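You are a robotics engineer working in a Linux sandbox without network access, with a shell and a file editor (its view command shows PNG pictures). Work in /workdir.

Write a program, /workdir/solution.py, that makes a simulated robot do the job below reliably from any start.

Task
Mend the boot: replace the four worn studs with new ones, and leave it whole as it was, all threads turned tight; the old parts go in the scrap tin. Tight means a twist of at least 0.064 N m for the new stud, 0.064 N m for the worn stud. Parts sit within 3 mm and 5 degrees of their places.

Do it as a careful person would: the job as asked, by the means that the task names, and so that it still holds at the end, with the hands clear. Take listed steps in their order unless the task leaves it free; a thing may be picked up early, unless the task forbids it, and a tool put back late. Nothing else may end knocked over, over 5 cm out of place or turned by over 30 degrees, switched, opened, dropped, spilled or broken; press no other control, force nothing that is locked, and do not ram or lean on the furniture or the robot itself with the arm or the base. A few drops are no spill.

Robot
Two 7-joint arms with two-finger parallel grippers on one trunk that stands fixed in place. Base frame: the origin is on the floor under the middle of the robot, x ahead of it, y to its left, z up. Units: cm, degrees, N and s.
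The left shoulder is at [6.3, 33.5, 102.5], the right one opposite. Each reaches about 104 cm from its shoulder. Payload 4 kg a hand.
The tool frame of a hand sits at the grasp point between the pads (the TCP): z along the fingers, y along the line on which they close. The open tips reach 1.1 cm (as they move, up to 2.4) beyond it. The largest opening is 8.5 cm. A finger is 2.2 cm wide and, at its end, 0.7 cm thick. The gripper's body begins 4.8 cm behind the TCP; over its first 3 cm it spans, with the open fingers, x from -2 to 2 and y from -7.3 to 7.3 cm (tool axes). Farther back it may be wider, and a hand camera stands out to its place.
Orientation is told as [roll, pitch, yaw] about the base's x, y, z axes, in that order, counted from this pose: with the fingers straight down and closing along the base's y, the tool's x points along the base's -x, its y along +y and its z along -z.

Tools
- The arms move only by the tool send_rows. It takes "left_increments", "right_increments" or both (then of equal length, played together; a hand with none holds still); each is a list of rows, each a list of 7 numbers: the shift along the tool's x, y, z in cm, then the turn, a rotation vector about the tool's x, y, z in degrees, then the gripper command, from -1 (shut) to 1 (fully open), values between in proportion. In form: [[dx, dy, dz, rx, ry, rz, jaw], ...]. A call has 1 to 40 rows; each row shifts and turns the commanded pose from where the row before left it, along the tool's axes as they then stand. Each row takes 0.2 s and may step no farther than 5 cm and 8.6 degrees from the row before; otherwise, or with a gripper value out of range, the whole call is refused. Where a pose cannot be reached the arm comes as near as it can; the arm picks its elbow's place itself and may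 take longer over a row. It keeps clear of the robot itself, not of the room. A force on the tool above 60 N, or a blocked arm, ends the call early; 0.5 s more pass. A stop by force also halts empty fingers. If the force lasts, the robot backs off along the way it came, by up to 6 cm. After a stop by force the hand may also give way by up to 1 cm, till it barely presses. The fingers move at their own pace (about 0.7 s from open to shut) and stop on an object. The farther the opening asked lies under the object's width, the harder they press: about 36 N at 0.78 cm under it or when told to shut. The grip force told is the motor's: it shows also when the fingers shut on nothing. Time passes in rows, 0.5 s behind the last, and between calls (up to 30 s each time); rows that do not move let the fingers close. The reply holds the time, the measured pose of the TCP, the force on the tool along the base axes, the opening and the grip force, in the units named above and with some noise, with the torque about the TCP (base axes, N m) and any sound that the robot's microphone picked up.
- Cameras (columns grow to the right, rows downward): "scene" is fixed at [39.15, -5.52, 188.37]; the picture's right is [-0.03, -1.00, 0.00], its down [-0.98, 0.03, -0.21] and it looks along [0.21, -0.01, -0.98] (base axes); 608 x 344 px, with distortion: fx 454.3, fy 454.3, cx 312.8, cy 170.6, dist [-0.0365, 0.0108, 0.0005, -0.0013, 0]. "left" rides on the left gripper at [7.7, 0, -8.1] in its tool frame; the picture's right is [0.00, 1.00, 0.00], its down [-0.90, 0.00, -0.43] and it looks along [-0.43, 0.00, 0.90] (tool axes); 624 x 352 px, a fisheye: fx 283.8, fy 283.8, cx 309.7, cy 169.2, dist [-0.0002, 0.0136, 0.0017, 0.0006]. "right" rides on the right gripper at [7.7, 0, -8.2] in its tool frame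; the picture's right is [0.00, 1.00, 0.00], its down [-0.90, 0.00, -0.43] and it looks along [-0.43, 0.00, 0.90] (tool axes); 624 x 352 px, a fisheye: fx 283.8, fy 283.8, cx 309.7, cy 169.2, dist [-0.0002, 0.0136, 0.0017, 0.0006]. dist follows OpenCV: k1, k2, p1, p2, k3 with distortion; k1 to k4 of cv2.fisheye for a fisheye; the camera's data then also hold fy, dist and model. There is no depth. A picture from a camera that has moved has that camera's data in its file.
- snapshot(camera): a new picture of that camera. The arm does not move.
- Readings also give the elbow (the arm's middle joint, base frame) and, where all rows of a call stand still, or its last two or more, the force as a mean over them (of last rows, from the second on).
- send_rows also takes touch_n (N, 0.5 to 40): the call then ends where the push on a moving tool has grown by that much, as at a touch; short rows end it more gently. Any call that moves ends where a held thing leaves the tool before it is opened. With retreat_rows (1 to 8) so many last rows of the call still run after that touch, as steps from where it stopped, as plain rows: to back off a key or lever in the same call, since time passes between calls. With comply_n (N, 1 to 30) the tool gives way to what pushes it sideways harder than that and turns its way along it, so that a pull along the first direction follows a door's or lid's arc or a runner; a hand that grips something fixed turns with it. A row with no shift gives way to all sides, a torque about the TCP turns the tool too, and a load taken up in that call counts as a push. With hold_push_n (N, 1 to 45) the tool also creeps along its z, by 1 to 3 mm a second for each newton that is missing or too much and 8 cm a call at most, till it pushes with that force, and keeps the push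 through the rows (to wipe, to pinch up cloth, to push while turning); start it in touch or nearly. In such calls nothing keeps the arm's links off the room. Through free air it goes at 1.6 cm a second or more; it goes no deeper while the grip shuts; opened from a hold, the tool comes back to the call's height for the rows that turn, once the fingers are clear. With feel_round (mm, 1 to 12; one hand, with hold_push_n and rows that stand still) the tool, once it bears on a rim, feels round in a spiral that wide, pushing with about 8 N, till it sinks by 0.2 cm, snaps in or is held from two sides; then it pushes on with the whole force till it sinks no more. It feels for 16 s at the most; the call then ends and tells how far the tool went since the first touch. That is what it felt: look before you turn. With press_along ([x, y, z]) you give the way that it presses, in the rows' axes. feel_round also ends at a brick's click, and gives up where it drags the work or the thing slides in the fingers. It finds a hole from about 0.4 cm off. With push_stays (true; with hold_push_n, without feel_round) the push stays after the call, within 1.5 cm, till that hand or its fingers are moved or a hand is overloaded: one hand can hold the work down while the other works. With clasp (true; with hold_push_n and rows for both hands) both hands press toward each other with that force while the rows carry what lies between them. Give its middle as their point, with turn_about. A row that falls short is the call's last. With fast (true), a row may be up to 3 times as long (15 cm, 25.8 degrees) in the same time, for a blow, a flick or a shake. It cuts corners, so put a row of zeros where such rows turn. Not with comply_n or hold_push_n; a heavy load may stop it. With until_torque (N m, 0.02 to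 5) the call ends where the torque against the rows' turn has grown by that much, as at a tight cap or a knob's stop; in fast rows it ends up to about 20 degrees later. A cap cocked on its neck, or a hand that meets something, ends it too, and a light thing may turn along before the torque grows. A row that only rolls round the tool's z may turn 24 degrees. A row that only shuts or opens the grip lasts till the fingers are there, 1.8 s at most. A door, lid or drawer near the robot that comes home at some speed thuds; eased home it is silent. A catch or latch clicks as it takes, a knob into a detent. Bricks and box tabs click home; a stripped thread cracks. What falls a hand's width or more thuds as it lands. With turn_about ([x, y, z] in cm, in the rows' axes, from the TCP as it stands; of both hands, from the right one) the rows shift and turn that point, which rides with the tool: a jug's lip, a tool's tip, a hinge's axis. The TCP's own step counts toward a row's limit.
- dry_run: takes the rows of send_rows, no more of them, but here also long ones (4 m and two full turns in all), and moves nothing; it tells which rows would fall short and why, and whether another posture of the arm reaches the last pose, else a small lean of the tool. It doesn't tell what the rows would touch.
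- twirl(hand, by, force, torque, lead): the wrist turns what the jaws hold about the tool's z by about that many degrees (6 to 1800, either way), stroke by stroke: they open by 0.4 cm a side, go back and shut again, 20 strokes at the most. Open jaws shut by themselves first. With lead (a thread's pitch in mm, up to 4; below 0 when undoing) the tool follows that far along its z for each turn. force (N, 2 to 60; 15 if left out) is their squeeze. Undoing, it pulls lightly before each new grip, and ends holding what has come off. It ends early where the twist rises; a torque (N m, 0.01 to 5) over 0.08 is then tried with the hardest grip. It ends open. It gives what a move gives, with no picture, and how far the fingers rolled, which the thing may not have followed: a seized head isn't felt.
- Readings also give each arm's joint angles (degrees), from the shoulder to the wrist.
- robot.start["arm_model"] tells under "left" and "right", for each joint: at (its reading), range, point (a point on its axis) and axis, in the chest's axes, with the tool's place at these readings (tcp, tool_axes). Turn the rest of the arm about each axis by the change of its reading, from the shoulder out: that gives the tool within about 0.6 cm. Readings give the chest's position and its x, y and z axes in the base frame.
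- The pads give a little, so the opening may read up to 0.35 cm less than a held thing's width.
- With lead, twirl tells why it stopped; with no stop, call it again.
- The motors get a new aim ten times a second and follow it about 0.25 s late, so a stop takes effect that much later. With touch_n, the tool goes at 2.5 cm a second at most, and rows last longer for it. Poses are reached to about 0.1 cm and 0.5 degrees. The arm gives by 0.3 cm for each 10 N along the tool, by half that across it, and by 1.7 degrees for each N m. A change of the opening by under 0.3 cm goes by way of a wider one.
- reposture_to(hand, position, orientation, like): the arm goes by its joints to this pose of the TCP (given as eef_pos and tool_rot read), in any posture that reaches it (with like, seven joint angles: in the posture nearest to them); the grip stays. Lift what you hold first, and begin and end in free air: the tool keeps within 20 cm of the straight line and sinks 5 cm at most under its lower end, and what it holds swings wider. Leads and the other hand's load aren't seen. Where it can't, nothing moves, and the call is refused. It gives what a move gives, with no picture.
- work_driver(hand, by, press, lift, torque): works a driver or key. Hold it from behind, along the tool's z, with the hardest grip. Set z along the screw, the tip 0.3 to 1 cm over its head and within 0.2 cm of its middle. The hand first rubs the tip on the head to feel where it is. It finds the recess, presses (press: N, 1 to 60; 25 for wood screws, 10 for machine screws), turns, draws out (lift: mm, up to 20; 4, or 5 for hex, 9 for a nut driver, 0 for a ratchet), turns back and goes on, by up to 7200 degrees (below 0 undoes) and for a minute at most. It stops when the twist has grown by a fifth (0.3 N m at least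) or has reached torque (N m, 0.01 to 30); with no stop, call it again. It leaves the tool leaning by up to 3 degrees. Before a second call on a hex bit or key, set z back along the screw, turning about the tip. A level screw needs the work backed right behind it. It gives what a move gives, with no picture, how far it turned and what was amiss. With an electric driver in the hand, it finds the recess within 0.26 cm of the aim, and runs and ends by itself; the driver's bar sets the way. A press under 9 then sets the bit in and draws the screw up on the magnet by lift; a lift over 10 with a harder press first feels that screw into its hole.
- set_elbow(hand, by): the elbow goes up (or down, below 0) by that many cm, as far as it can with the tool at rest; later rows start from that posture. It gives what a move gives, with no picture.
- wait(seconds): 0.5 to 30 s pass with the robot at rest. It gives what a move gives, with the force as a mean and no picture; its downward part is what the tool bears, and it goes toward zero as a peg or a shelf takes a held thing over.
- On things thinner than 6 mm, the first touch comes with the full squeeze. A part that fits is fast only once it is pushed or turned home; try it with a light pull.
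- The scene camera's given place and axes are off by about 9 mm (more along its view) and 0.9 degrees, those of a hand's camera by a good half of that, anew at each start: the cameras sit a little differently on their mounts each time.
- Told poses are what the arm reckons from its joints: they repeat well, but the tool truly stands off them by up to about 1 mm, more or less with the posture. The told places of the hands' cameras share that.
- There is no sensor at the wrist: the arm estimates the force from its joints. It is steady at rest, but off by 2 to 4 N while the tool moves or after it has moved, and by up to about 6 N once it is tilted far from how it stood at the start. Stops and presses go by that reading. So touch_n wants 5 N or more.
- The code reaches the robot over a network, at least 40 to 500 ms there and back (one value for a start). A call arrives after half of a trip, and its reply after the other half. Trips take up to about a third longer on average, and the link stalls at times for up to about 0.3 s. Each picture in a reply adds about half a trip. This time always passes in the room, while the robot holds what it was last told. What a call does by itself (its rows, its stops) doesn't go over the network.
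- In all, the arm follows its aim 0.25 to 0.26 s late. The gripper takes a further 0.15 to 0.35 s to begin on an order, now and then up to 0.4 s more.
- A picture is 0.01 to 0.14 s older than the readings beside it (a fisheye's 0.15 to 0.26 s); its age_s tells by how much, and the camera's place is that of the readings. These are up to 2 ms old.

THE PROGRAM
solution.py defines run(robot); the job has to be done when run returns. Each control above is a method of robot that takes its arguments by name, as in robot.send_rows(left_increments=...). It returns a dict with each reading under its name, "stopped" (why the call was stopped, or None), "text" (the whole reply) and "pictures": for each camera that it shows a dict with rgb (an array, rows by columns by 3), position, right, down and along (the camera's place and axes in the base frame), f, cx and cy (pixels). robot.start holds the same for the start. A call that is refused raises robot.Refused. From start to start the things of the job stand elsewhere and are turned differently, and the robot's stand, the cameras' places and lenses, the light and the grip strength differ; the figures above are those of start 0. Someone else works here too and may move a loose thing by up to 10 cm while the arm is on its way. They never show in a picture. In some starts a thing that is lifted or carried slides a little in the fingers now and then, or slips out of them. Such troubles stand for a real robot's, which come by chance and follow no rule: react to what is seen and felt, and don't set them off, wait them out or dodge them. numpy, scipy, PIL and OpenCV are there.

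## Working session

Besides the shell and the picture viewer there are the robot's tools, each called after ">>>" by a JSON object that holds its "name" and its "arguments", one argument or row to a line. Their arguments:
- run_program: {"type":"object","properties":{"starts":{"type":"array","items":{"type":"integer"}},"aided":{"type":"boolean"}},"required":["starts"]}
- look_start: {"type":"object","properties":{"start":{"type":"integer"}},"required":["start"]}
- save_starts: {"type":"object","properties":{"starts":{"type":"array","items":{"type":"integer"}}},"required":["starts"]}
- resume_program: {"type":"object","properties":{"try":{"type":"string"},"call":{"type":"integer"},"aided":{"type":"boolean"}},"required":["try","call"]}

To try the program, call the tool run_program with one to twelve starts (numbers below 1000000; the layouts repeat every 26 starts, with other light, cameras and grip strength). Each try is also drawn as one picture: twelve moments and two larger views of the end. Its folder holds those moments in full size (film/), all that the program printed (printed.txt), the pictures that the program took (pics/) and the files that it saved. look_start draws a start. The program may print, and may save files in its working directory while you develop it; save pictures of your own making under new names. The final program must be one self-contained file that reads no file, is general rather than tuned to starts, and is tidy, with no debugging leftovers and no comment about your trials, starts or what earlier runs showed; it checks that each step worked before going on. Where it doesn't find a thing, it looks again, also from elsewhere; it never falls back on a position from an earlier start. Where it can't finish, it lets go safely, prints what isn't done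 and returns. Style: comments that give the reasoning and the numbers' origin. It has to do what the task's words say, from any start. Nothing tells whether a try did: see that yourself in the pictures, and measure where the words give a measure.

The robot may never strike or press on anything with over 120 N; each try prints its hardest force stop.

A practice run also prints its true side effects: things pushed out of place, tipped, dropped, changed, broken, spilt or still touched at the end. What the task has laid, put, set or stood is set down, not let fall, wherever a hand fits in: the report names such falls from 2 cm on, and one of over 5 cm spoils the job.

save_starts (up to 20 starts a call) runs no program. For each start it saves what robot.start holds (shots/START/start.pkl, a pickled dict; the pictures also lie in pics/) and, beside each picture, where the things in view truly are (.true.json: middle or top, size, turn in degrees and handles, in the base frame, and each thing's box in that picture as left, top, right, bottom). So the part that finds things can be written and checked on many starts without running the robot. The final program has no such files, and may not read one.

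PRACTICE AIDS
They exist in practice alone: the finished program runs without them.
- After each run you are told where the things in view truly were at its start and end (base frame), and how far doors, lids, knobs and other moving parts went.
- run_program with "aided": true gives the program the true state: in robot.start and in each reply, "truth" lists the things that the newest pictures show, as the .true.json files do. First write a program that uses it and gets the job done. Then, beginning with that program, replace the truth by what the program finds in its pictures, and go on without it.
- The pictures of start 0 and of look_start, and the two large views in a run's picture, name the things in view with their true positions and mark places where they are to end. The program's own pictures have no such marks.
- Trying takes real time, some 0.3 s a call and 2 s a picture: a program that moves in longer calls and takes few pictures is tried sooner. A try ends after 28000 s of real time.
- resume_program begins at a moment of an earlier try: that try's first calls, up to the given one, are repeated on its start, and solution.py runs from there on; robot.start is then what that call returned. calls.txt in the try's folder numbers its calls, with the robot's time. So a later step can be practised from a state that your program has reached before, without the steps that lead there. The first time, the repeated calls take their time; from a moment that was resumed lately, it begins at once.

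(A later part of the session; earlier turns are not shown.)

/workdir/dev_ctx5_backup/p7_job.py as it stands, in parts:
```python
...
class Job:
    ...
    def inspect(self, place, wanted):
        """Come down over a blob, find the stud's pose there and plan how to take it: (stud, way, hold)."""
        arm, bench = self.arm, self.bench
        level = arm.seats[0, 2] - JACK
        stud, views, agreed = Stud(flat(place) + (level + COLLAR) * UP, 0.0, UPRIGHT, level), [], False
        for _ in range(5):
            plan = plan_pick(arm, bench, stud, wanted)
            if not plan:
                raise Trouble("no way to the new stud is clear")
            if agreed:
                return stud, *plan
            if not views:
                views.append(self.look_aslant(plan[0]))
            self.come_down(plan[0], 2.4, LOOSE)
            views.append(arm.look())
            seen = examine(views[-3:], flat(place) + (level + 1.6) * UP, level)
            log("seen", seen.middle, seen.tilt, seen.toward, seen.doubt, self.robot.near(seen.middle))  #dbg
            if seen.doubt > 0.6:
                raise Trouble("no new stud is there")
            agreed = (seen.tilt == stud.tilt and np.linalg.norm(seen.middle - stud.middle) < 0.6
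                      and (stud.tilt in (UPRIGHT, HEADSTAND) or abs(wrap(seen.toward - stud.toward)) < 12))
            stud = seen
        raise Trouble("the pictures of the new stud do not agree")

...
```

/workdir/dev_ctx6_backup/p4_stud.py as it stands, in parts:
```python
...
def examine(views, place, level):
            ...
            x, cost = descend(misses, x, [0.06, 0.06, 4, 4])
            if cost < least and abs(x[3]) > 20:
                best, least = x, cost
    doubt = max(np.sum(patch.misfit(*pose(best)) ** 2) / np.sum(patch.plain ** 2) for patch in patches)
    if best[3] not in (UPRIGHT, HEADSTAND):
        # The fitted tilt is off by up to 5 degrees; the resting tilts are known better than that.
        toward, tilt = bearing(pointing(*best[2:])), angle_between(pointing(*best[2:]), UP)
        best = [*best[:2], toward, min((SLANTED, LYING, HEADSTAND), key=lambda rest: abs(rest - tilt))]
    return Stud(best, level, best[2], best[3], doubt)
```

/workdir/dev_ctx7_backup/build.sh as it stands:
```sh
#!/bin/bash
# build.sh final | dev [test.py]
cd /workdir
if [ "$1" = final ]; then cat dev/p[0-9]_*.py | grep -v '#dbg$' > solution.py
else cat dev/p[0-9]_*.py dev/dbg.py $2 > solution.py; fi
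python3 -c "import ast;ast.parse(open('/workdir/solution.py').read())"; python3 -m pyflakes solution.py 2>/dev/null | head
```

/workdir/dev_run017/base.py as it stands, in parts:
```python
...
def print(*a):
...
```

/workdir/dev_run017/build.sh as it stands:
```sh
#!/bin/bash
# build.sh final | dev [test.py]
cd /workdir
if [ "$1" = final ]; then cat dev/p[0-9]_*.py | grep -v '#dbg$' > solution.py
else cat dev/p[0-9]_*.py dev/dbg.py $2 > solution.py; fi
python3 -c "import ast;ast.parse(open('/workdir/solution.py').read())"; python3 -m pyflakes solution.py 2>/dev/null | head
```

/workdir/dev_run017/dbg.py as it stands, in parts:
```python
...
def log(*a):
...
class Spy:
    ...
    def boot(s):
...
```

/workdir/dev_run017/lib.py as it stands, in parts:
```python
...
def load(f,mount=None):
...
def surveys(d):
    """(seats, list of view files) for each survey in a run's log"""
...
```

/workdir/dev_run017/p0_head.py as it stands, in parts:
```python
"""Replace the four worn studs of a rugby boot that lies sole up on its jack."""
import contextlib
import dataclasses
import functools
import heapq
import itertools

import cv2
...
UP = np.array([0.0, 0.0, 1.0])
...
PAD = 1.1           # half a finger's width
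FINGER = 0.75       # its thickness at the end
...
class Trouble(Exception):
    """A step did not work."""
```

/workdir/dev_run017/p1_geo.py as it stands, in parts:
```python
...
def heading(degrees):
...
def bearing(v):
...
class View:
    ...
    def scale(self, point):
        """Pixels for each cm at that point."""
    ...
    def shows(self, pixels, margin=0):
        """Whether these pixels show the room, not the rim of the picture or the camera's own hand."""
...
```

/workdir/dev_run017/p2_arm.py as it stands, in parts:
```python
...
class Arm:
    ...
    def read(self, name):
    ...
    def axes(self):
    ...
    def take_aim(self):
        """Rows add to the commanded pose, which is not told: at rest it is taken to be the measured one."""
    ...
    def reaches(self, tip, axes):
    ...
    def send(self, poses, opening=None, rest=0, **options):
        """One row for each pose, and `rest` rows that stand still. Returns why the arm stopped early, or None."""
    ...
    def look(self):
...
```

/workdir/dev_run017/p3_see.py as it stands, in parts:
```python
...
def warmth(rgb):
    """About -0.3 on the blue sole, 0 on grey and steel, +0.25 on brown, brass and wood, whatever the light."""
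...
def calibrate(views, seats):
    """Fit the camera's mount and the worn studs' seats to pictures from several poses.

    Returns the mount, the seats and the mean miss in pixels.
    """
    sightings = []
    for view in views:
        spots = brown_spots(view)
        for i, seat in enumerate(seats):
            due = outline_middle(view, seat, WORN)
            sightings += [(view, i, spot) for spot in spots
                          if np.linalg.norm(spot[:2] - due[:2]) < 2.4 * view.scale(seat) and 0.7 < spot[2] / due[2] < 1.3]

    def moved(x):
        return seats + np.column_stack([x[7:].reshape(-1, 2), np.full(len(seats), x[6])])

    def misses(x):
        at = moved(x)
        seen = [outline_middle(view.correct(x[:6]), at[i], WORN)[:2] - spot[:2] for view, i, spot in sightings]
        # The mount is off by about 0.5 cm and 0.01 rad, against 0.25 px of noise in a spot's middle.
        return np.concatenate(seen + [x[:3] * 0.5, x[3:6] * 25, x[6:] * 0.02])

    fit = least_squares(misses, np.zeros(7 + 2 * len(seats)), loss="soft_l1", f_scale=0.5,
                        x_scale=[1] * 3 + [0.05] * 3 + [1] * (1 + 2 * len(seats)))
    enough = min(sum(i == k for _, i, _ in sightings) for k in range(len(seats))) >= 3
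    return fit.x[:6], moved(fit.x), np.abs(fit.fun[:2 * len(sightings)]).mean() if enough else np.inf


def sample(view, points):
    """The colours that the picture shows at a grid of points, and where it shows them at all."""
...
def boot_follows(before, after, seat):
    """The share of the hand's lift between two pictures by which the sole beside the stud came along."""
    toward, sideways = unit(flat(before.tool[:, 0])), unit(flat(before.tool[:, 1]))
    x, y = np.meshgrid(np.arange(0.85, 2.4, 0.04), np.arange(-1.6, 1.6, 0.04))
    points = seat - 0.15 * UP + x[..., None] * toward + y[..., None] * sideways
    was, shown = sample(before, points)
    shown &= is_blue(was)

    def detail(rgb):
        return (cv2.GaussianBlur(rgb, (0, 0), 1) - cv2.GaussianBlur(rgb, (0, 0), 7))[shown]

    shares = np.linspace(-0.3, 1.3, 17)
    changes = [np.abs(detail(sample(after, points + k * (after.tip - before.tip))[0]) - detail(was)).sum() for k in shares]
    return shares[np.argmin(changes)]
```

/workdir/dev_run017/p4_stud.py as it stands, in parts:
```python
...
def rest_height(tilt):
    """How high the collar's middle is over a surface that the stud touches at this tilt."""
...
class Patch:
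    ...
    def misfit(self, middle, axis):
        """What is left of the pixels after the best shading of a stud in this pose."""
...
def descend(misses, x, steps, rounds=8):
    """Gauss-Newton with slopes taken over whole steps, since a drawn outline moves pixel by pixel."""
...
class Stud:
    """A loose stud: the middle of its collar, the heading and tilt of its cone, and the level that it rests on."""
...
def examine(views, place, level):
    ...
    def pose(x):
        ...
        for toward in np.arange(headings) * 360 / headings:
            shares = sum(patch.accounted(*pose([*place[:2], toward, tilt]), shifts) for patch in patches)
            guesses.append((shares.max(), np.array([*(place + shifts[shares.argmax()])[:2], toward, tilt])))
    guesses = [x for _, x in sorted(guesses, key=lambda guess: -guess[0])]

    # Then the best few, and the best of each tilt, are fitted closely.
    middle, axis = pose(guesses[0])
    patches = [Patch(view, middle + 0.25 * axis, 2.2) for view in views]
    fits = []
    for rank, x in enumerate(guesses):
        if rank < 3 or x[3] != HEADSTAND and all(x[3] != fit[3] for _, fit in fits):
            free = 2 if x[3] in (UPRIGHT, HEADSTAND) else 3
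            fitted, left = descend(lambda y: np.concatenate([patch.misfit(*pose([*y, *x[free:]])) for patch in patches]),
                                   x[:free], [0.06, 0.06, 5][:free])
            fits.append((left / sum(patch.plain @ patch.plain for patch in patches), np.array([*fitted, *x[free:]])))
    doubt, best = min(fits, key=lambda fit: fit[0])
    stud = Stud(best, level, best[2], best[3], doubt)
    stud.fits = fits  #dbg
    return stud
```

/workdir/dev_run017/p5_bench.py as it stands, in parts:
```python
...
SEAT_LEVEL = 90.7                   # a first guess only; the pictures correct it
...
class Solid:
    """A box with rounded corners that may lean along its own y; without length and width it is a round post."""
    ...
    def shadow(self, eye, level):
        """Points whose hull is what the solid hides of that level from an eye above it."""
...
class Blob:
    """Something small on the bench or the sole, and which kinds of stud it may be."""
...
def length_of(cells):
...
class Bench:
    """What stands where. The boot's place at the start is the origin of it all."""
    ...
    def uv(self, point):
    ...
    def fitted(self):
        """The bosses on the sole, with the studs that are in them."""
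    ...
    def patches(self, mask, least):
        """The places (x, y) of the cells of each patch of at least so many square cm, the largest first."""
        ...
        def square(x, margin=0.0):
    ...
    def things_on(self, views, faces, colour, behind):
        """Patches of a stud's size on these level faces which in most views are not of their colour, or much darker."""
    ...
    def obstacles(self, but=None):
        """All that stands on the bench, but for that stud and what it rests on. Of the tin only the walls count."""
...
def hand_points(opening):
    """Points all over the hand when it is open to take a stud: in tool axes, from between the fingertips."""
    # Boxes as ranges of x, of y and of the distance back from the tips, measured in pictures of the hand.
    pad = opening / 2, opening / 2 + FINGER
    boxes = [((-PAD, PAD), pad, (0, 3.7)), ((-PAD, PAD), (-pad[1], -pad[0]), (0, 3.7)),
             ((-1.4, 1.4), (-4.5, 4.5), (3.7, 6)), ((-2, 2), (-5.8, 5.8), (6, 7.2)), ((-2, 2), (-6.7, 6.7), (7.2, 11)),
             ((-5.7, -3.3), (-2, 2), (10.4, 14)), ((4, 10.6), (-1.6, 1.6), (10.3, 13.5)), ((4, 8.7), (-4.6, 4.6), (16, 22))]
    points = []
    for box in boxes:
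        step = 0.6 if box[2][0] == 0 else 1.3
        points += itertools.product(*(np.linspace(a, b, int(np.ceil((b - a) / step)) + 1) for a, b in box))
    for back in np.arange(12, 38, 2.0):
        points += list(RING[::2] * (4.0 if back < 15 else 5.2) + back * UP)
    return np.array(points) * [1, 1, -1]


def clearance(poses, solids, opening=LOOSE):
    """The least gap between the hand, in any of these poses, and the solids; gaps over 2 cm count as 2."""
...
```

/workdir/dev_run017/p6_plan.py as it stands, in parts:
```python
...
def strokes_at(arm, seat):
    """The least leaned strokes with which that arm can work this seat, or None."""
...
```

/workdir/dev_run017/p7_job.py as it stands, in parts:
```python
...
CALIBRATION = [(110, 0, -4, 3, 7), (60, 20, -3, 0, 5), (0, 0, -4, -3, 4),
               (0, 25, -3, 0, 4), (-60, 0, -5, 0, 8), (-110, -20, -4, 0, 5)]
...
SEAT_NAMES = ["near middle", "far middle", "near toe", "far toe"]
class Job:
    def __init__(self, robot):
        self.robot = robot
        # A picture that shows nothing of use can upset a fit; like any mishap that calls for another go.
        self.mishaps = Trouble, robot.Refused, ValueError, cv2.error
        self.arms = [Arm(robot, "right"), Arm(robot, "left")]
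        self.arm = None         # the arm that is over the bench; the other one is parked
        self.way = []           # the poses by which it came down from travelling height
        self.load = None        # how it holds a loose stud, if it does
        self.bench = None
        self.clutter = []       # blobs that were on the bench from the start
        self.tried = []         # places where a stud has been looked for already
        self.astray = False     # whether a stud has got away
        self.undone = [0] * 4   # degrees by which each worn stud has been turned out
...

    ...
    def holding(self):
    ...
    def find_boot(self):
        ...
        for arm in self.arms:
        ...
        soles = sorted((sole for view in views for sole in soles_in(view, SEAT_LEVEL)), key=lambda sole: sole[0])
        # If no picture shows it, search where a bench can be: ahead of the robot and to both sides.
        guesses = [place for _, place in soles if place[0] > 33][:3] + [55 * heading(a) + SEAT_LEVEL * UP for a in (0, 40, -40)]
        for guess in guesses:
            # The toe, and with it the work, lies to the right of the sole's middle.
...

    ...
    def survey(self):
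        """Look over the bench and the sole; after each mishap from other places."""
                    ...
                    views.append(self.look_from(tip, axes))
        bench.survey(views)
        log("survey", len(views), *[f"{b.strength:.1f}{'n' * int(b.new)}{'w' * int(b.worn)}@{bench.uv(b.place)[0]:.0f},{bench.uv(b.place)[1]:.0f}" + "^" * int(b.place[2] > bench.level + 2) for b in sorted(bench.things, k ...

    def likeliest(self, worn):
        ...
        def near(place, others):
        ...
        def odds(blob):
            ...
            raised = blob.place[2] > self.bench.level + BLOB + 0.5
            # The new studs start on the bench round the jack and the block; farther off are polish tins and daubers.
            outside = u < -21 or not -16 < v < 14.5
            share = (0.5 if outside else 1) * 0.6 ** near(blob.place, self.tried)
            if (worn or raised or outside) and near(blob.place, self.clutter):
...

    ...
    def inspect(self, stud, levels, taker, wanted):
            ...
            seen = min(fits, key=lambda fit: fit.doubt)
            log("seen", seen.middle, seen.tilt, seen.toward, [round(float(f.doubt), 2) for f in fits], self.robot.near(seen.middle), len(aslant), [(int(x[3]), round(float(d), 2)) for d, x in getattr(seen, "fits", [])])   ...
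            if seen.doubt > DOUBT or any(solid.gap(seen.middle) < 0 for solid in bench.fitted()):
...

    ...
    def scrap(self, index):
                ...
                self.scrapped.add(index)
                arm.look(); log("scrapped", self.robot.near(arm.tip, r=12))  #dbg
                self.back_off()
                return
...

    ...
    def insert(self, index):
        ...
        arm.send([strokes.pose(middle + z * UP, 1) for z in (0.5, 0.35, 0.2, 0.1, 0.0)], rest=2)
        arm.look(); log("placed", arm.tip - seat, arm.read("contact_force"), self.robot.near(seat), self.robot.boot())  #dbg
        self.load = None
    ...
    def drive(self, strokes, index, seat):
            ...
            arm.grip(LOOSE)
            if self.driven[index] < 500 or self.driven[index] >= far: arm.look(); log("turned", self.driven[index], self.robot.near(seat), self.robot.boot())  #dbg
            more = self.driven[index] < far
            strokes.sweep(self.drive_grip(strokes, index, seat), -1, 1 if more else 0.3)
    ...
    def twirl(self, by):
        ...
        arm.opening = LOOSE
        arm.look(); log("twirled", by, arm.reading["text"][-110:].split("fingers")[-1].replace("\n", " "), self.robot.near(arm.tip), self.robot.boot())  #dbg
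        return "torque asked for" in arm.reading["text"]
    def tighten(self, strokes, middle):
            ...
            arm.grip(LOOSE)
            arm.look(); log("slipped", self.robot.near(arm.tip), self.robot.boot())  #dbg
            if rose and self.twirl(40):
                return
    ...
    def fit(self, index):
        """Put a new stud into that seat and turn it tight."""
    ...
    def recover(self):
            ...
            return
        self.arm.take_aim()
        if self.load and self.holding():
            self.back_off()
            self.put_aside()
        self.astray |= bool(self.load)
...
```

View /workdir/runs/017_start111/film.png

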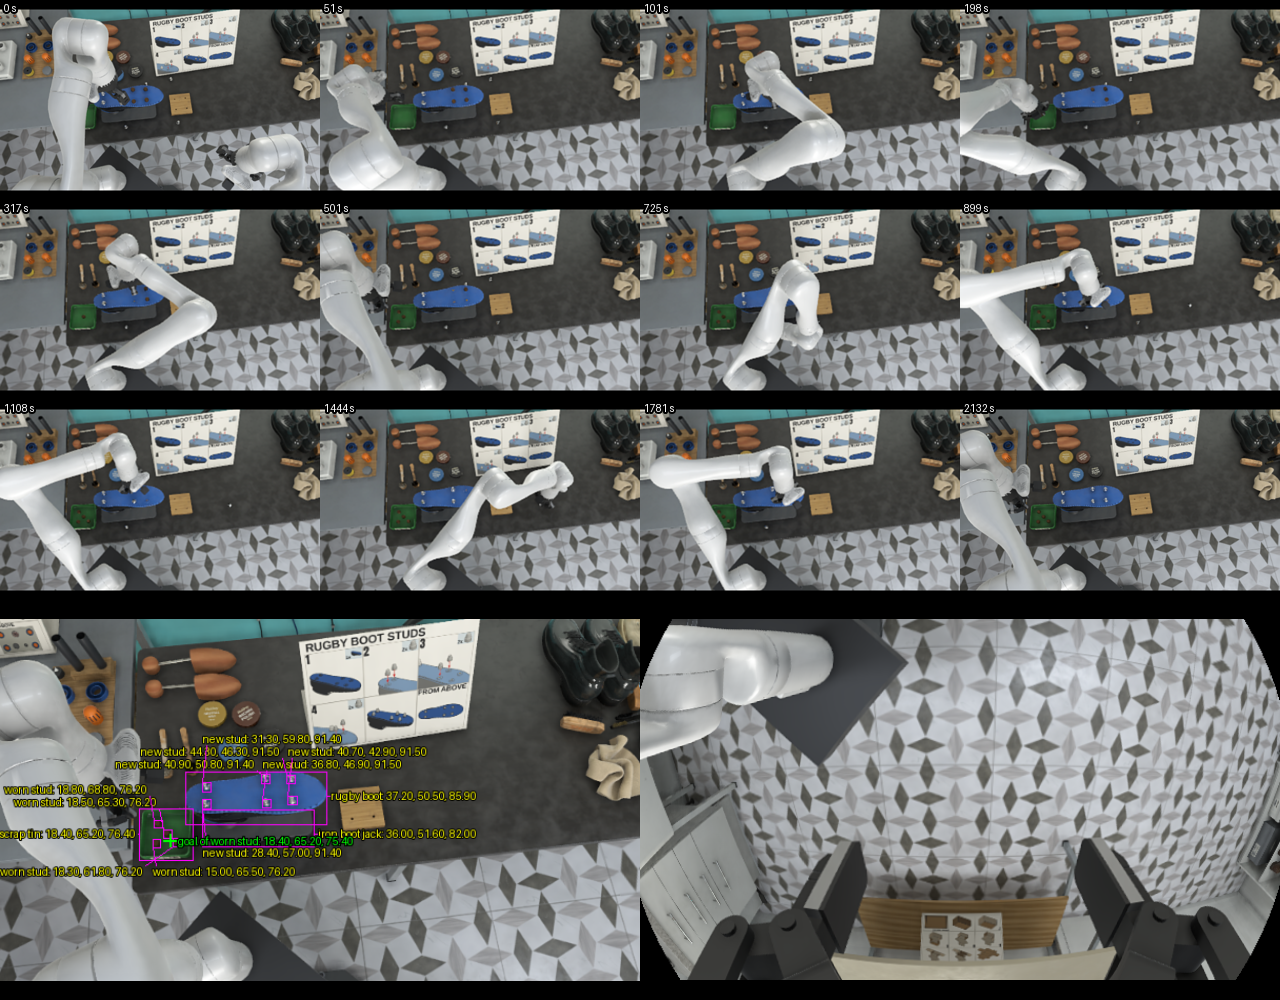

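```bash
cd /workdir; python3 - <<'E'
import glob,re
for d in sorted(glob.glob('runs/015_*')):
    out=[];cur=[]
    for l in open(d+'/log.txt'):
        if l.startswith(('twirled','slipped')):
            m=re.search(r"\('new ', \[[^\]]*\], (-?[\d.]+), \d+\)\] \[\(\[[^\]]*\], (-?[\d.]+)",l)
            r=re.search(r'rolled: (-?[\d.]+)',l)
            cur.append((int(float(r[1])) if r else 's', int(float(m[1])-float(m[2])) if m else None))
            if l.startswith('twirled 40'):
                if None not in [c[1] for c in cur]: out.append(' '.join(f"{a}>{(b-cur[-1][1]+180)%360-180}" for a,b in cur))
                cur=[]
    print(d[-7:],' | '.join(out))
E
grep -h '^#.*twirl' runs/017_start102/log.txt | cut -c1-330 | sed -n 5,6p; grep '^#29[5-9] \|^#33[3-6] ' runs/017_start111/log.txt | cut -c1-140
```

```text
start29 203>-3 s>-4 11>0 | 158>0 s>0 2>0 | 265>-1 s>-1 2>0 | 229>2 s>0 1>0
start30 152>1 s>0 1>0 | 152>0 s>-1 1>0 | 250>-1 s>-2 1>0
start32 151>-1 s>-1 1>0 | 151>0 s>0 2>0 | 147>1 s>-2 2>0 | 144>2 s>0 1>0
start35 148>0 s>0 2>0 | 152>0 s>0 0>0 | 139>0 s>-2 2>0 | 151>1 s>-1 1>0
start40 145>-1 s>-2 2>0 | 148>1 s>-1 2>0 | 145>-2 s>-2 2>0 | 162>0 s>0 2>0
start42 152>-1 s>-1 2>0 | 151>0 s>-1 1>0 | 154>-1 s>-2 2>0 | 158>1 s>0 14>0
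start43 144>0 s>-1 1>0 | 151>-2 s>-2 1>0 | 151>-2 s>-2 1>0 | 152>-2 s>-3 2>0
start54 162>-2 s>-3 2>0 | s>0 1>0 | 150>0 s>-2 2>0
start59 
start63 151>0 s>0 1>0 | s>0 21>0 | s>0 27>0 | s>-1 2>0 | 151>-2 s>-2 1>0
start75 152>0 s>0 1>0 | 158>0 s>0 1>0 | 151>0 s>-1 0>0 | 152>-2 s>-3 2>0
start88 166>1 s>0 1>0 | 151>0 s>0 0>0 | 165>0 s>-2 1>0 | 162>-1 s>-2 2>0
#639 1431.0 twirl l  {'by': 600, 'force': 15, 'torque': 0.13, 'lead': 0.8} [54.96, 35.81, 93.34] [0.1, 0.1, 121.7] F [-0.9, 0.3, -0.3] Tz 0.08 w 2.61 0.0 [4, 30, 11, 87, -6, 62, 67] ['fingers rolled: 151.0', 'strokes: 3', 'stopped: the twist at the wrist rose to the torque asked for']
#646 1453.2 twirl l  {'by': 40, 'force': 15, 'torque': 0.13, 'lead': 0.8} [55.01, 35.8, 93.4] [0.1, 0.2, 141.4] F [-1.6, 0.7, 0.2] Tz 0.07 w 2.65 0.2 [-12, 31, -13, 86, 7, 62, 35] ['fingers rolled: 19.0', 'strokes: 2', 'stopped: the twist at the wrist rose to the torque asked for']
#295 730.2 send_ l 1  [27.97, 44.41, 77.59] [-3.9, -42.1, 110.3] F [4.0, 0.1, 4.5] Tz 0.46 w 1.76 21.8 [0, 48, -22, 136, 67, 56, -17] 
#296 731.8 send_ l 4  [27.94, 44.33, 83.26] [-4.0, -42.0, 110.4] F [3.6, -0.6, -1.2] Tz 0.48 w 1.76 21.4 [-2, 37, -26, 136, 58, 60, -5] 
#297 734.0 send_ l 16  [27.96, 44.38, 90.39] [-4.2, -41.9, 110.6] F [1.6, -0.4, 0.2] Tz 0.34 w 1.12 0.5 [-6, 24, -31, 132, 47, 67, 10] ['sto
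#298 735.5 send_ l 2  [27.93, 44.38, 90.38] [-4.1, -41.8, 110.5] F [1.4, -0.4, 0.5] Tz 0.33 w 2.72 0.0 [-6, 24, -31, 133, 47, 67, 10] 
#299 739.0 send_ l 11  [27.53, 45.92, 97.99] [0.1, 0.1, 108.8] F [0.7, 0.9, 1.8] Tz 0.04 w 2.72 0.0 [-39, -2, -7, 122, 0, 60, 103] 
#333 798.1 send_ l 12  [49.37, 50.91, 98.08] [-0.1, 0.0, -126.7] F [1.3, 2.5, 0.0] Tz 0.02 w 1.76 22.0 [-21, 24, 1, 86, 0, 68, -30] 
#334 801.3 send_ l 9  [61.98, 21.07, 98.01] [-0.1, 0.0, -81.7] F [-0.3, 1.1, 1.9] Tz 0.12 w 1.44 0.1 [15, 39, 7, 62, -4, 78, -107] ['heard: 
#335 802.4 send_ l 1  [61.99, 21.06, 98.05] [-0.1, 0.0, -81.7] F [-0.2, 1.4, 1.9] Tz 0.09 w 1.15 0.1 [15, 39, 7, 62, -4, 78, -107] ['stopped
#336 804.0 send_ l 2  [61.99, 21.06, 98.05] [-0.1, 0.1, -81.7] F [-0.3, 1.5, 1.7] Tz 0.09 w 2.69 0.1 [15, 39, 7, 62, -4, 78, -107] 
```

```bash
cd /workdir
python3 - <<'E'
def sub(f,a,b):
    s=open(f).read(); assert s.count(a)==1,(f,a[:60],s.count(a)); open(f,'w').write(s.replace(a,b))
p7='dev/p7_job.py'
sub(p7,'''        self.arm.take_aim()
        if self.load and self.holding():''','''        self.arm.take_aim()
        # Fingers that have lost their stud need a moment to shut.
        self.arm.send([], rest=4)
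        if self.load and self.holding():''')
sub(p7,'''        bench.survey(views)
''','''        if not views:
            raise Trouble("no lookout could be reached")
        bench.survey(views)
''')
sub(p7,'''                arm.look(); log("scrapped", self.robot.near(arm.tip, r=12))  #dbg
''','')
sub(p7,'''        arm.look(); log("placed",''','''        log("placed",''')
sub(p7,'''            if self.driven[index] < 500 or self.driven[index] >= far: arm.look(); log("turned", self.driven[index], self.robot.near(seat), self.robot.boot())  #dbg
''','')
sub(p7,'''        arm.look(); log("twirled",''','''        log("twirled",''')
sub(p7,'''            arm.look(); log("slipped", self.robot.near(arm.tip), self.robot.boot())  #dbg
''','')
E
grep -n 'look().*#dbg' dev/p*.py; ls shots | tr '\n' ' '; python3 - <<'E'
exec(open('/workdir/dev/lib.py').read())
import json
P={}
for d in glob.glob('/workdir/runs/01[3-6]_*')+glob.glob('/workdir/shots/*'):
    try: s=int(d.split('start')[-1].split('/')[-1])
    except: continue
    T=[]
    for f in glob.glob(d+'/pics/*.true.json')[:0]: pass
    if os.path.exists(d+'/log.txt'):
        try: S=surveys(d)
        except Exception: continue
        if not S: continue
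        b=Bench(S[0][0])
        for f in S[0][1]: T+=pickle.load(open(f,'rb')).get('truth',[])
        U={tuple(b.uv(np.array(t['centre'])).round(1).tolist()) for t in T if t['name']=='new stud' and t['centre'][2]<80}
        P.setdefault(s%26,set()).update(U)
A=np.array([p for v in P.values() for p in v]); print(sorted(P),A.min(0),A.max(0),np.sort(A[:,1])[-6:])
E
```

```text
0 1 10 11 12 13 14 15 16 17 18 19 2 20 21 22 23 24 25 26 27 3 33 4 44 5 6 7 8 9 [0, 2, 3, 4, 5, 6, 7, 8, 9, 10, 11, 12, 13, 14, 16, 17, 18, 19, 20, 21, 22, 23, 24, 25] [-11.6 -13.7] [31.7 12.8] [12.2 12.4 12.5 12.5 12.7 12.8]
```

```bash
cd /workdir; python3 - <<'E'
def sub(f,a,b):
    s=open(f).read(); assert s.count(a)==1,(f,a[:60],s.count(a)); open(f,'w').write(s.replace(a,b))
sub('dev/p7_job.py','''            # The new studs start on the bench round the jack and the block; farther off are polish tins and daubers.
            outside = u < -21 or not -16 < v < 14.5
''','''            # The new studs belong round the jack and the block; behind the heel are polish tins and daubers.
            outside = u < -21 or not -16 < v < (14.5 if u < 0 else 17)
''')
E
grep -nv '#dbg$' dev/p[0-7]_*.py | awk -F: '{l=$0; sub(/^[^:]*:[^:]*:/,"",l); if (length(l)>120) print $1":"$2":"l}' | sed 's/dev\/\(p.\)_[a-z]*.py/\1/'
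```

```text
p3:104:                          if np.linalg.norm(spot[:2] - due[:2]) < 2.4 * view.scale(seat) and 0.7 < spot[2] / due[2] < 1.3]
p3:140:    changes = [np.abs(detail(sample(after, points + k * (after.tip - before.tip))[0]) - detail(was)).sum() for k in shares]
p4:84:        """One picture for each part of the stud that may have a brightness of its own; the first is its whole outline."""
p4:97:        coarse = cv2.resize(fine.reshape(2 * self.size, 2 * self.size, -1), None, fx=0.5, fy=0.5, interpolation=cv2.INTER_AREA)
p4:176:            fitted, left = descend(lambda y: np.concatenate([patch.misfit(*pose([*y, *x[free:]])) for patch in patches]),
p5:43:        rays = np.vstack([rim + z * UP + (z - self.low) * self.drift for z in (self.low, min(self.high, eye[2] - 2))]) - eye
p5:109:        """The levels on which a blob at that place may rest; near a boss or the edge of the jack's plate there are two."""
p5:126:                cells = (solid.shadow(view.place, self.level + height) - self.ground[0, 0]) @ self.axes[:, :2] / self.CELL
p5:168:        fit = minimize(misfit, guess, method="Nelder-Mead", options={"initial_simplex": simplex, "xatol": 0.05, "fatol": 2})
p5:185:                return Solid(corner + 20 * along + 7 * back, self.level, self.level + 27.5, 0.5, (20, 7), bearing(edge), 0.4)
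p5:200:            layers = (odd, disc), (np.ones_like(odd), disc), (odd, ring), (np.ones_like(odd), ring), (odd * warmth(rgb), disc)
p5:204:        return [Blob(*blob, worn=False) for blob in zip(points[peaks], strength[peaks], sums[4][peaks] < 0.09 * sums[0][peaks])]
p5:207:        """Brown blobs of a worn stud's size that were not there at first. It is as dark as the bench, so only its colour shows."""
p5:211:            # The daubers' mottled handles break up into patches that differ from one look to the next: hence 2 cm all round.
p5:247:        self.things += self.things_on(views, faces, is_bluish, [s for s in self.fitted() if s.high > self.origin[2] + 1])
p5:264:            found = [cells for cells in self.patches(brown & near, 1.0) if np.linalg.norm(cells.mean(0) - place[:2]) < 2]
p5:266:            if found and (length_of(found[0]) > 4 or np.median(bright[brown & (off < 2.5)]) > 1.3 * np.median(bright[shown])):
p5:298:             ((-5.7, -3.3), (-2, 2), (10.4, 14)), ((4, 10.6), (-1.6, 1.6), (10.3, 13.5)), ((4, 8.7), (-4.6, 4.6), (16, 22))]
p6:20:        self.corner = PAD / 2 * np.sin(np.radians(lean))    # how much lower than its middle a pad then is at the boss's rim
p6:142:        """How far the tips can pass the middle of the stud, at rest at that tilt, before a pad is 0.7 mm from the bench."""
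p6:145:        return (rest_height(abs(tilt)) + self.aside * x - PAD * abs(x) - (self.opening / 2 + FINGER) * abs(y) - 0.07) / z
p6:157:        turns = [(stud.toward + flip + skew, sign * stud.tilt, skew, 0) for flip, sign in ((0, 1), (180, -1)) for skew in skews]
p7:44:        """Every plan reckons with the elbow being up. Where the arm is parked, putting it up again hardly moves the hand."""
p7:73:        """Along that way till the hand is so high over its end; by a short cut if it is low already and that is clear."""
p7:79:        if len(cut) == 1 or cut and clearance(swept, self.bench.obstacles()) > 0.3 and all(arm.reaches(*pose) for pose in cut):
p7:125:        guesses = [place for _, place in soles if place[0] > 33][:3] + [55 * heading(a) + SEAT_LEVEL * UP for a in (0, 40, -40)]
p7:146:        for poses in (CALIBRATION, [(-roll, lean, out, -across, up + 2) for roll, lean, out, across, up in CALIBRATION]):
p7:213:        """Pictures from over a seat, one pose after another. The hand stands back, so that the camera looks past its load."""
p7:254:            fits = [(bench.worn_stud if stud.worn else examine)(aslant + close, stud.middle, level + arm.seats[0, 2] - bench.origin[2])
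p7:384:        """Lift the held stud a little. The boot is too light to be felt, but it is seen to follow if they hang together."""
p7:471:        """After a mishap: grip the new stud that stands in this seat and return (strokes, seat), or None if none does."""
p7:527:        """Turn till the twist rises; then a stroke in which the pads slip on the seated stud; then test the twist again."""
p7:557:        for arm in sorted(self.arms, key=lambda arm: any(strokes_at(arm, seat) for seat in seats) + (arm is self.arm) / 2):
p7:619:        faults = [f"the {name} seat {words[state]}" for name, state in zip(SEAT_NAMES, self.bench.state) if state != "tight"]
p7:622:        print("Not done: " + "; ".join(faults) + "." if faults else "Done: four new studs are tight, four worn ones in the tin.")
p7:630:            # The low worn studs all go first, which leaves room for the fingers. The leaflet has the middle pair before the toe pair.
```

```bash
cd /workdir; cat > /tmp/tidy.py <<'E'
def sub(f,a,b):
    f={'3':'dev/p3_see.py','4':'dev/p4_stud.py','5':'dev/p5_bench.py','6':'dev/p6_plan.py','7':'dev/p7_job.py','1':'dev/p1_geo.py','2':'dev/p2_arm.py','0':'dev/p0_head.py'}[f]
    s=open(f).read(); assert s.count(a)==1,(f,a[:60],s.count(a)); open(f,'w').write(s.replace(a,b))
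E
cat /tmp/tidy.py - > /tmp/b.py <<'E'
sub('3','''            sightings += [(view, i, spot) for spot in spots
                          if np.linalg.norm(spot[:2] - due[:2]) < 2.4 * view.scale(seat) and 0.7 < spot[2] / due[2] < 1.3]''',
'''            sightings += [(view, i, spot) for spot in spots if 0.7 < spot[2] / due[2] < 1.3
                          and np.linalg.norm(spot[:2] - due[:2]) < 2.4 * view.scale(seat)]''')
sub('3','''    shares = np.linspace(-0.3, 1.3, 17)
    changes = [np.abs(detail(sample(after, points + k * (after.tip - before.tip))[0]) - detail(was)).sum() for k in shares]''',
'''    shares, lift = np.linspace(-0.3, 1.3, 17), after.tip - before.tip
    changes = [np.abs(detail(sample(after, points + k * lift)[0]) - detail(was)).sum() for k in shares]''')
sub('4','''"""One picture for each part of the stud that may have a brightness of its own; the first is its whole outline."""''','''"""A picture for each part of the stud that may have a brightness of its own; the first is all of it."""''')
sub('4','''        coarse = cv2.resize(fine.reshape(2 * self.size, 2 * self.size, -1), None, fx=0.5, fy=0.5, interpolation=cv2.INTER_AREA)''',
'''        fine = fine.reshape(2 * self.size, 2 * self.size, -1)
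        coarse = cv2.resize(fine, None, fx=0.5, fy=0.5, interpolation=cv2.INTER_AREA)''')
sub('4','''    fits = []
    for rank, x in enumerate(guesses):''','''
    def misses(x):
        return np.concatenate([patch.misfit(*pose(x)) for patch in patches])

    fits = []
    for rank, x in enumerate(guesses):''')
sub('4','''            fitted, left = descend(lambda y: np.concatenate([patch.misfit(*pose([*y, *x[free:]])) for patch in patches]),
                                   x[:free], [0.06, 0.06, 5][:free])''','''            fitted, left = descend(lambda y: misses([*y, *x[free:]]), x[:free], [0.06, 0.06, 5][:free])''')
sub('4','''    stud = Stud(best, level, best[2], best[3], doubt)
    stud.fits = fits  #dbg
    return stud''','''    return Stud(best, level, best[2], best[3], doubt)''')
sub('7',''', len(aslant), [(int(x[3]), round(float(d), 2)) for d, x in getattr(seen, "fits", [])])  #dbg''',''', len(aslant))  #dbg''')
sub('5','''        rays = np.vstack([rim + z * UP + (z - self.low) * self.drift for z in (self.low, min(self.high, eye[2] - 2))]) - eye''',
'''        heights = self.low, min(self.high, eye[2] - 2)
        rays = np.vstack([rim + z * UP + (z - self.low) * self.drift for z in heights]) - eye''')
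sub('5','''"""The levels on which a blob at that place may rest; near a boss or the edge of the jack's plate there are two."""''','''"""The levels on which a blob there may rest; near a boss or the edge of the jack's plate there are two."""''')
sub('5','''                cells = (solid.shadow(view.place, self.level + height) - self.ground[0, 0]) @ self.axes[:, :2] / self.CELL
''','''                shadow = solid.shadow(view.place, self.level + height)
                cells = (shadow - self.ground[0, 0]) @ self.axes[:, :2] / self.CELL
''')
sub('5','''        fit = minimize(misfit, guess, method="Nelder-Mead", options={"initial_simplex": simplex, "xatol": 0.05, "fatol": 2})
        return square(fit.x, margin=0.2)''','''        options = {"initial_simplex": simplex, "xatol": 0.05, "fatol": 2}
        return square(minimize(misfit, guess, method="Nelder-Mead", options=options).x, margin=0.2)''')
sub('5','''                return Solid(corner + 20 * along + 7 * back, self.level, self.level + 27.5, 0.5, (20, 7), bearing(edge), 0.4)''',
'''                middle = corner + 20 * along + 7 * back
                return Solid(middle, self.level, self.level + 27.5, 0.5, (20, 7), bearing(edge), slope=0.4)''')
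sub('5','''            layers = (odd, disc), (np.ones_like(odd), disc), (odd, ring), (np.ones_like(odd), ring), (odd * warmth(rgb), disc)
''','''            ones = np.ones_like(odd)
            layers = (odd, disc), (ones, disc), (odd, ring), (ones, ring), (odd * warmth(rgb), disc)
''')
sub('5','''        return [Blob(*blob, worn=False) for blob in zip(points[peaks], strength[peaks], sums[4][peaks] < 0.09 * sums[0][peaks])]''',
'''        grey = sums[4] < 0.09 * sums[0]
        return [Blob(*blob, worn=False) for blob in zip(points[peaks], strength[peaks], grey[peaks])]''')
sub('5','''"""Brown blobs of a worn stud's size that were not there at first. It is as dark as the bench, so only its colour shows."""''','''"""Brown blobs of a worn stud's size that were not there at first. By brightness it hardly shows."""''')
sub('5','''            # The daubers' mottled handles break up into patches that differ from one look to the next: hence 2 cm all round.''','''            # The daubers' mottled wood breaks up into patches that differ from look to look: hence 2 cm all round.''')
sub('5','''        self.things += self.things_on(views, faces, is_bluish, [s for s in self.fitted() if s.high > self.origin[2] + 1])''',
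'''        studs = [solid for solid in self.fitted() if solid.high > self.origin[2] + 1]
        self.things += self.things_on(views, faces, is_bluish, studs)''')
sub('5','''            found = [cells for cells in self.patches(brown & near, 1.0) if np.linalg.norm(cells.mean(0) - place[:2]) < 2]
            # A worn stud is no lighter than the bench; the daubers' wood is half as light again, or more.
            if found and (length_of(found[0]) > 4 or np.median(bright[brown & (off < 2.5)]) > 1.3 * np.median(bright[shown])):
                raise Trouble("the brown thing is too long or too light for a worn stud")
            middles += [cells.mean(0) for cells in found[:1]]
''','''            for cells in self.patches(brown & near, 1.0):
                if np.linalg.norm(cells.mean(0) - place[:2]) < 2:
                    # A worn stud is no lighter than the bench; the daubers' wood is half as light again, or more.
                    if length_of(cells) > 4 or np.median(bright[brown & (off < 2.5)]) > 1.3 * np.median(bright[shown]):
                        raise Trouble("the brown thing is too long or too light for a worn stud")
                    middles.append(cells.mean(0))
                    break
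''')
sub('5','''    boxes = [((-PAD, PAD), pad, (0, 3.7)), ((-PAD, PAD), (-pad[1], -pad[0]), (0, 3.7)),
             ((-1.4, 1.4), (-4.5, 4.5), (3.7, 6)), ((-2, 2), (-5.8, 5.8), (6, 7.2)), ((-2, 2), (-6.7, 6.7), (7.2, 11)),
             ((-5.7, -3.3), (-2, 2), (10.4, 14)), ((4, 10.6), (-1.6, 1.6), (10.3, 13.5)), ((4, 8.7), (-4.6, 4.6), (16, 22))]''',
'''    boxes = [((-PAD, PAD), pad, (0, 3.7)), ((-PAD, PAD), (-pad[1], -pad[0]), (0, 3.7)),             # the fingers
             ((-1.4, 1.4), (-4.5, 4.5), (3.7, 6)), ((-2, 2), (-5.8, 5.8), (6, 7.2)),                # their links
             ((-2, 2), (-6.7, 6.7), (7.2, 11)), ((-5.7, -3.3), (-2, 2), (10.4, 14)),                # the body
             ((4, 10.6), (-1.6, 1.6), (10.3, 13.5)), ((4, 8.7), (-4.6, 4.6), (16, 22))]             # the camera''')
sub('6','''        self.corner = PAD / 2 * np.sin(np.radians(lean))    # how much lower than its middle a pad then is at the boss's rim''',
'''        # How much lower than its middle a leaned pad is at the rim of the boss.
        self.corner = PAD / 2 * np.sin(np.radians(lean))''')
sub('6','''"""How far the tips can pass the middle of the stud, at rest at that tilt, before a pad is 0.7 mm from the bench."""''','''"""How far the tips can pass the middle of a stud at that tilt before a pad is 0.7 mm from the bench."""''')
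sub('6','''        return (rest_height(abs(tilt)) + self.aside * x - PAD * abs(x) - (self.opening / 2 + FINGER) * abs(y) - 0.07) / z''',
'''        corner = PAD * abs(x) + (self.opening / 2 + FINGER) * abs(y)
        return (rest_height(abs(tilt)) + self.aside * x - corner - 0.07) / z''')
sub('6','''        turns = [(stud.toward + flip + skew, sign * stud.tilt, skew, 0) for flip, sign in ((0, 1), (180, -1)) for skew in skews]''',
'''        turns = [(stud.toward + flip + skew, sign * stud.tilt, skew, 0)
                 for flip, sign in ((0, 1), (180, -1)) for skew in skews]''')
sub('7','''"""Every plan reckons with the elbow being up. Where the arm is parked, putting it up again hardly moves the hand."""''','''"""Every plan reckons with the elbow being up. With the arm parked, putting it up hardly moves the hand."""''')
sub('7','''"""Along that way till the hand is so high over its end; by a short cut if it is low already and that is clear."""''','''"""Along that way till the hand is so high over its end; by a clear short cut if it is low already."""''')
sub('7','''        if len(cut) == 1 or cut and clearance(swept, self.bench.obstacles()) > 0.3 and all(arm.reaches(*pose) for pose in cut):''',
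'''        clear = cut and clearance(swept, self.bench.obstacles()) > 0.3 and all(arm.reaches(*pose) for pose in cut)
        if clear or len(cut) == 1:''')
sub('7','''        # If no picture shows it, search where a bench can be: ahead of the robot and to both sides.
        guesses = [place for _, place in soles if place[0] > 33][:3] + [55 * heading(a) + SEAT_LEVEL * UP for a in (0, 40, -40)]
''','''        guesses = [place for _, place in soles if place[0] > 33][:3]
        # If no picture shows it, search where a bench can be: ahead of the robot and to both sides.
        guesses += [55 * heading(a) + SEAT_LEVEL * UP for a in (0, 40, -40)]
''')
sub('7','''        for poses in (CALIBRATION, [(-roll, lean, out, -across, up + 2) for roll, lean, out, across, up in CALIBRATION]):''',
'''        mirrored = [(-roll, lean, out, -across, up + 2) for roll, lean, out, across, up in CALIBRATION]
        for poses in (CALIBRATION, mirrored):''')
sub('7','''"""Pictures from over a seat, one pose after another. The hand stands back, so that the camera looks past its load."""''','''"""Pictures from over a seat, pose after pose. The hand stands back, so the camera looks past its load."""''')
sub('7','''            fits = [(bench.worn_stud if stud.worn else examine)(aslant + close, stud.middle, level + arm.seats[0, 2] - bench.origin[2])
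                    for level in levels]
''','''            measure, error = bench.worn_stud if stud.worn else examine, arm.seats[0, 2] - bench.origin[2]
            fits = [measure(aslant + close, stud.middle, level + error) for level in levels]
''')
sub('7','''"""Lift the held stud a little. The boot is too light to be felt, but it is seen to follow if they hang together."""''','''"""Lift the held stud a little. The boot is too light to be felt, but is seen to follow if it hangs on."""''')
sub('7','''"""After a mishap: grip the new stud that stands in this seat and return (strokes, seat), or None if none does."""''','''"""After a mishap: grip the new stud that stands in this seat. Returns (strokes, seat), or None."""''')
sub('7','''"""Turn till the twist rises; then a stroke in which the pads slip on the seated stud; then test the twist again."""''','''"""Turn till the twist rises, then a stroke in which the pads slip on the seated stud, then test it again."""''')
sub('7','''        for arm in sorted(self.arms, key=lambda arm: any(strokes_at(arm, seat) for seat in seats) + (arm is self.arm) / 2):
''','''        # The arm that can work the seats comes last, and so stays over the bench.
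        for arm in sorted(self.arms, key=lambda arm: (any(strokes_at(arm, seat) for seat in seats), arm is self.arm)):
''')
sub('7','''        faults = [f"the {name} seat {words[state]}" for name, state in zip(SEAT_NAMES, self.bench.state) if state != "tight"]''',
'''        faults = [f"the {name} seat {words[state]}"
                  for name, state in zip(SEAT_NAMES, self.bench.state) if state != "tight"]''')
sub('7','''        print("Not done: " + "; ".join(faults) + "." if faults else "Done: four new studs are tight, four worn ones in the tin.")''',
'''        if faults:
            print("Not done: " + "; ".join(faults) + ".")
        else:
            print("Done: four new studs are tight and the four worn ones are in the tin.")''')
sub('7','''            # The low worn studs all go first, which leaves room for the fingers. The leaflet has the middle pair before the toe pair.''',
'''            # The low worn studs all go first, which leaves room for the fingers.
            # The leaflet has the middle pair before the toe pair.''')
sub('7','''        self.mishaps = Trouble, robot.Refused, ValueError, cv2.error''','''        self.mishaps = Trouble, robot.Refused, ValueError, IndexError, cv2.error''')
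sub('0','''"""Replace the four worn studs of a rugby boot that lies sole up on its jack."""''','''"""Replace the four worn studs of a rugby boot that lies sole up on its jack.

The hand cameras find the boot, and are calibrated on its worn studs. Each worn stud is turned
out with the fingers and laid in the scrap tin. Each new stud is looked for afresh, stood up if
it lies, set in its socket, turned home and tested for its twist. A step that fails is taken up
again from what is then seen.
"""''')
import glob
for f in sorted(glob.glob('dev/p[0-7]_*.py')):
    s=open(f).read().rstrip('\n')+'\n'; open(f,'w').write(s)
E
python3 /tmp/b.py; dev/build.sh final; awk 'length>120' solution.py | wc -l; wc -l solution.py; grep -n -B3 '^# ------' solution.py | head -30; python3 - <<'E'
import ast,re,collections
src=open('/workdir/solution.py').read(); t=ast.parse(src)
names=set()
for n in ast.walk(t):
    if isinstance(n,(ast.FunctionDef,ast.ClassDef)): names.add(n.name)
    if isinstance(n,ast.Name) and isinstance(n.ctx,ast.Store): names.add(n.id)
    if isinstance(n,ast.Attribute) and isinstance(n.ctx,ast.Store): names.add(n.attr)
    if isinstance(n,(ast.Import,ast.ImportFrom)): names|={a.asname or a.name for a in n.names}
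words=collections.Counter(re.findall(r'\w+',src))
print('used once:',[n for n in names if words[n]<2]); print([w for w in ('Spy','log','dbg','truth','pickle','open') if words[w]])
E
```

```text
0
1870 solution.py
33-
34-class Trouble(Exception):
35-    """A step did not work."""
36:# ---------------------------------------------------------------- geometry
--
164-        return self
165-
166-
167:# ---------------------------------------------------------------- one arm
--
357-        return view.taken_by(self.tip, self.axes, self.width)
358-
359-
360:# ---------------------------------------------------------------- seeing the boot
--
498-    return shares[np.argmin(changes)]
499-
500-
501:# ---------------------------------------------------------------- seeing a new stud
--
682-    return Stud(best, level, best[2], best[3], doubt)
683-
684-
685:# ---------------------------------------------------------------- the bench and what the hand must keep clear of
--
1009-    return min(solid.gap(points).min() for solid in solids) - 5.5
1010-
1011-
1012:# ---------------------------------------------------------------- planning
--
used once: ['run']
['open']
```

```bash
cd /workdir; sed -i '1i\\n' dev/p1_geo.py; head -4 dev/p1_geo.py; sed -i '/pyflakes/s/; python3 -m pyflakes.*//' dev/build.sh; dev/build.sh final; sed -n 33,41p solution.py; python3 dev/t_worn.py | sed 's/.*\] \(\[.REAL\)/\1/' | cut -c1-90 | head -6; dev/build.sh dev
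```

```text
# ---------------------------------------------------------------- geometry


class Trouble(Exception):
    """A step did not work."""


# ---------------------------------------------------------------- geometry

def unit(v):
    return v / (np.linalg.norm(v) + 1e-12)
['REAL:0.09[]', 'REAL:0.08[]']
['REAL:0.13[]', 'x', 'x', 'x', 'x', 'x', 'x', 'x', 'x']
['REAL:0.09[]', 'x']
['REAL:0.08[]', 'x', 'x', 'x']
['REAL:0.07[]', 'x', 'x']
['REAL:0.06[]', 'REAL:0.13[]', 'REAL:0.06[]', 'REAL:0.05[]', 'x', 'REAL:0.10[]']
```

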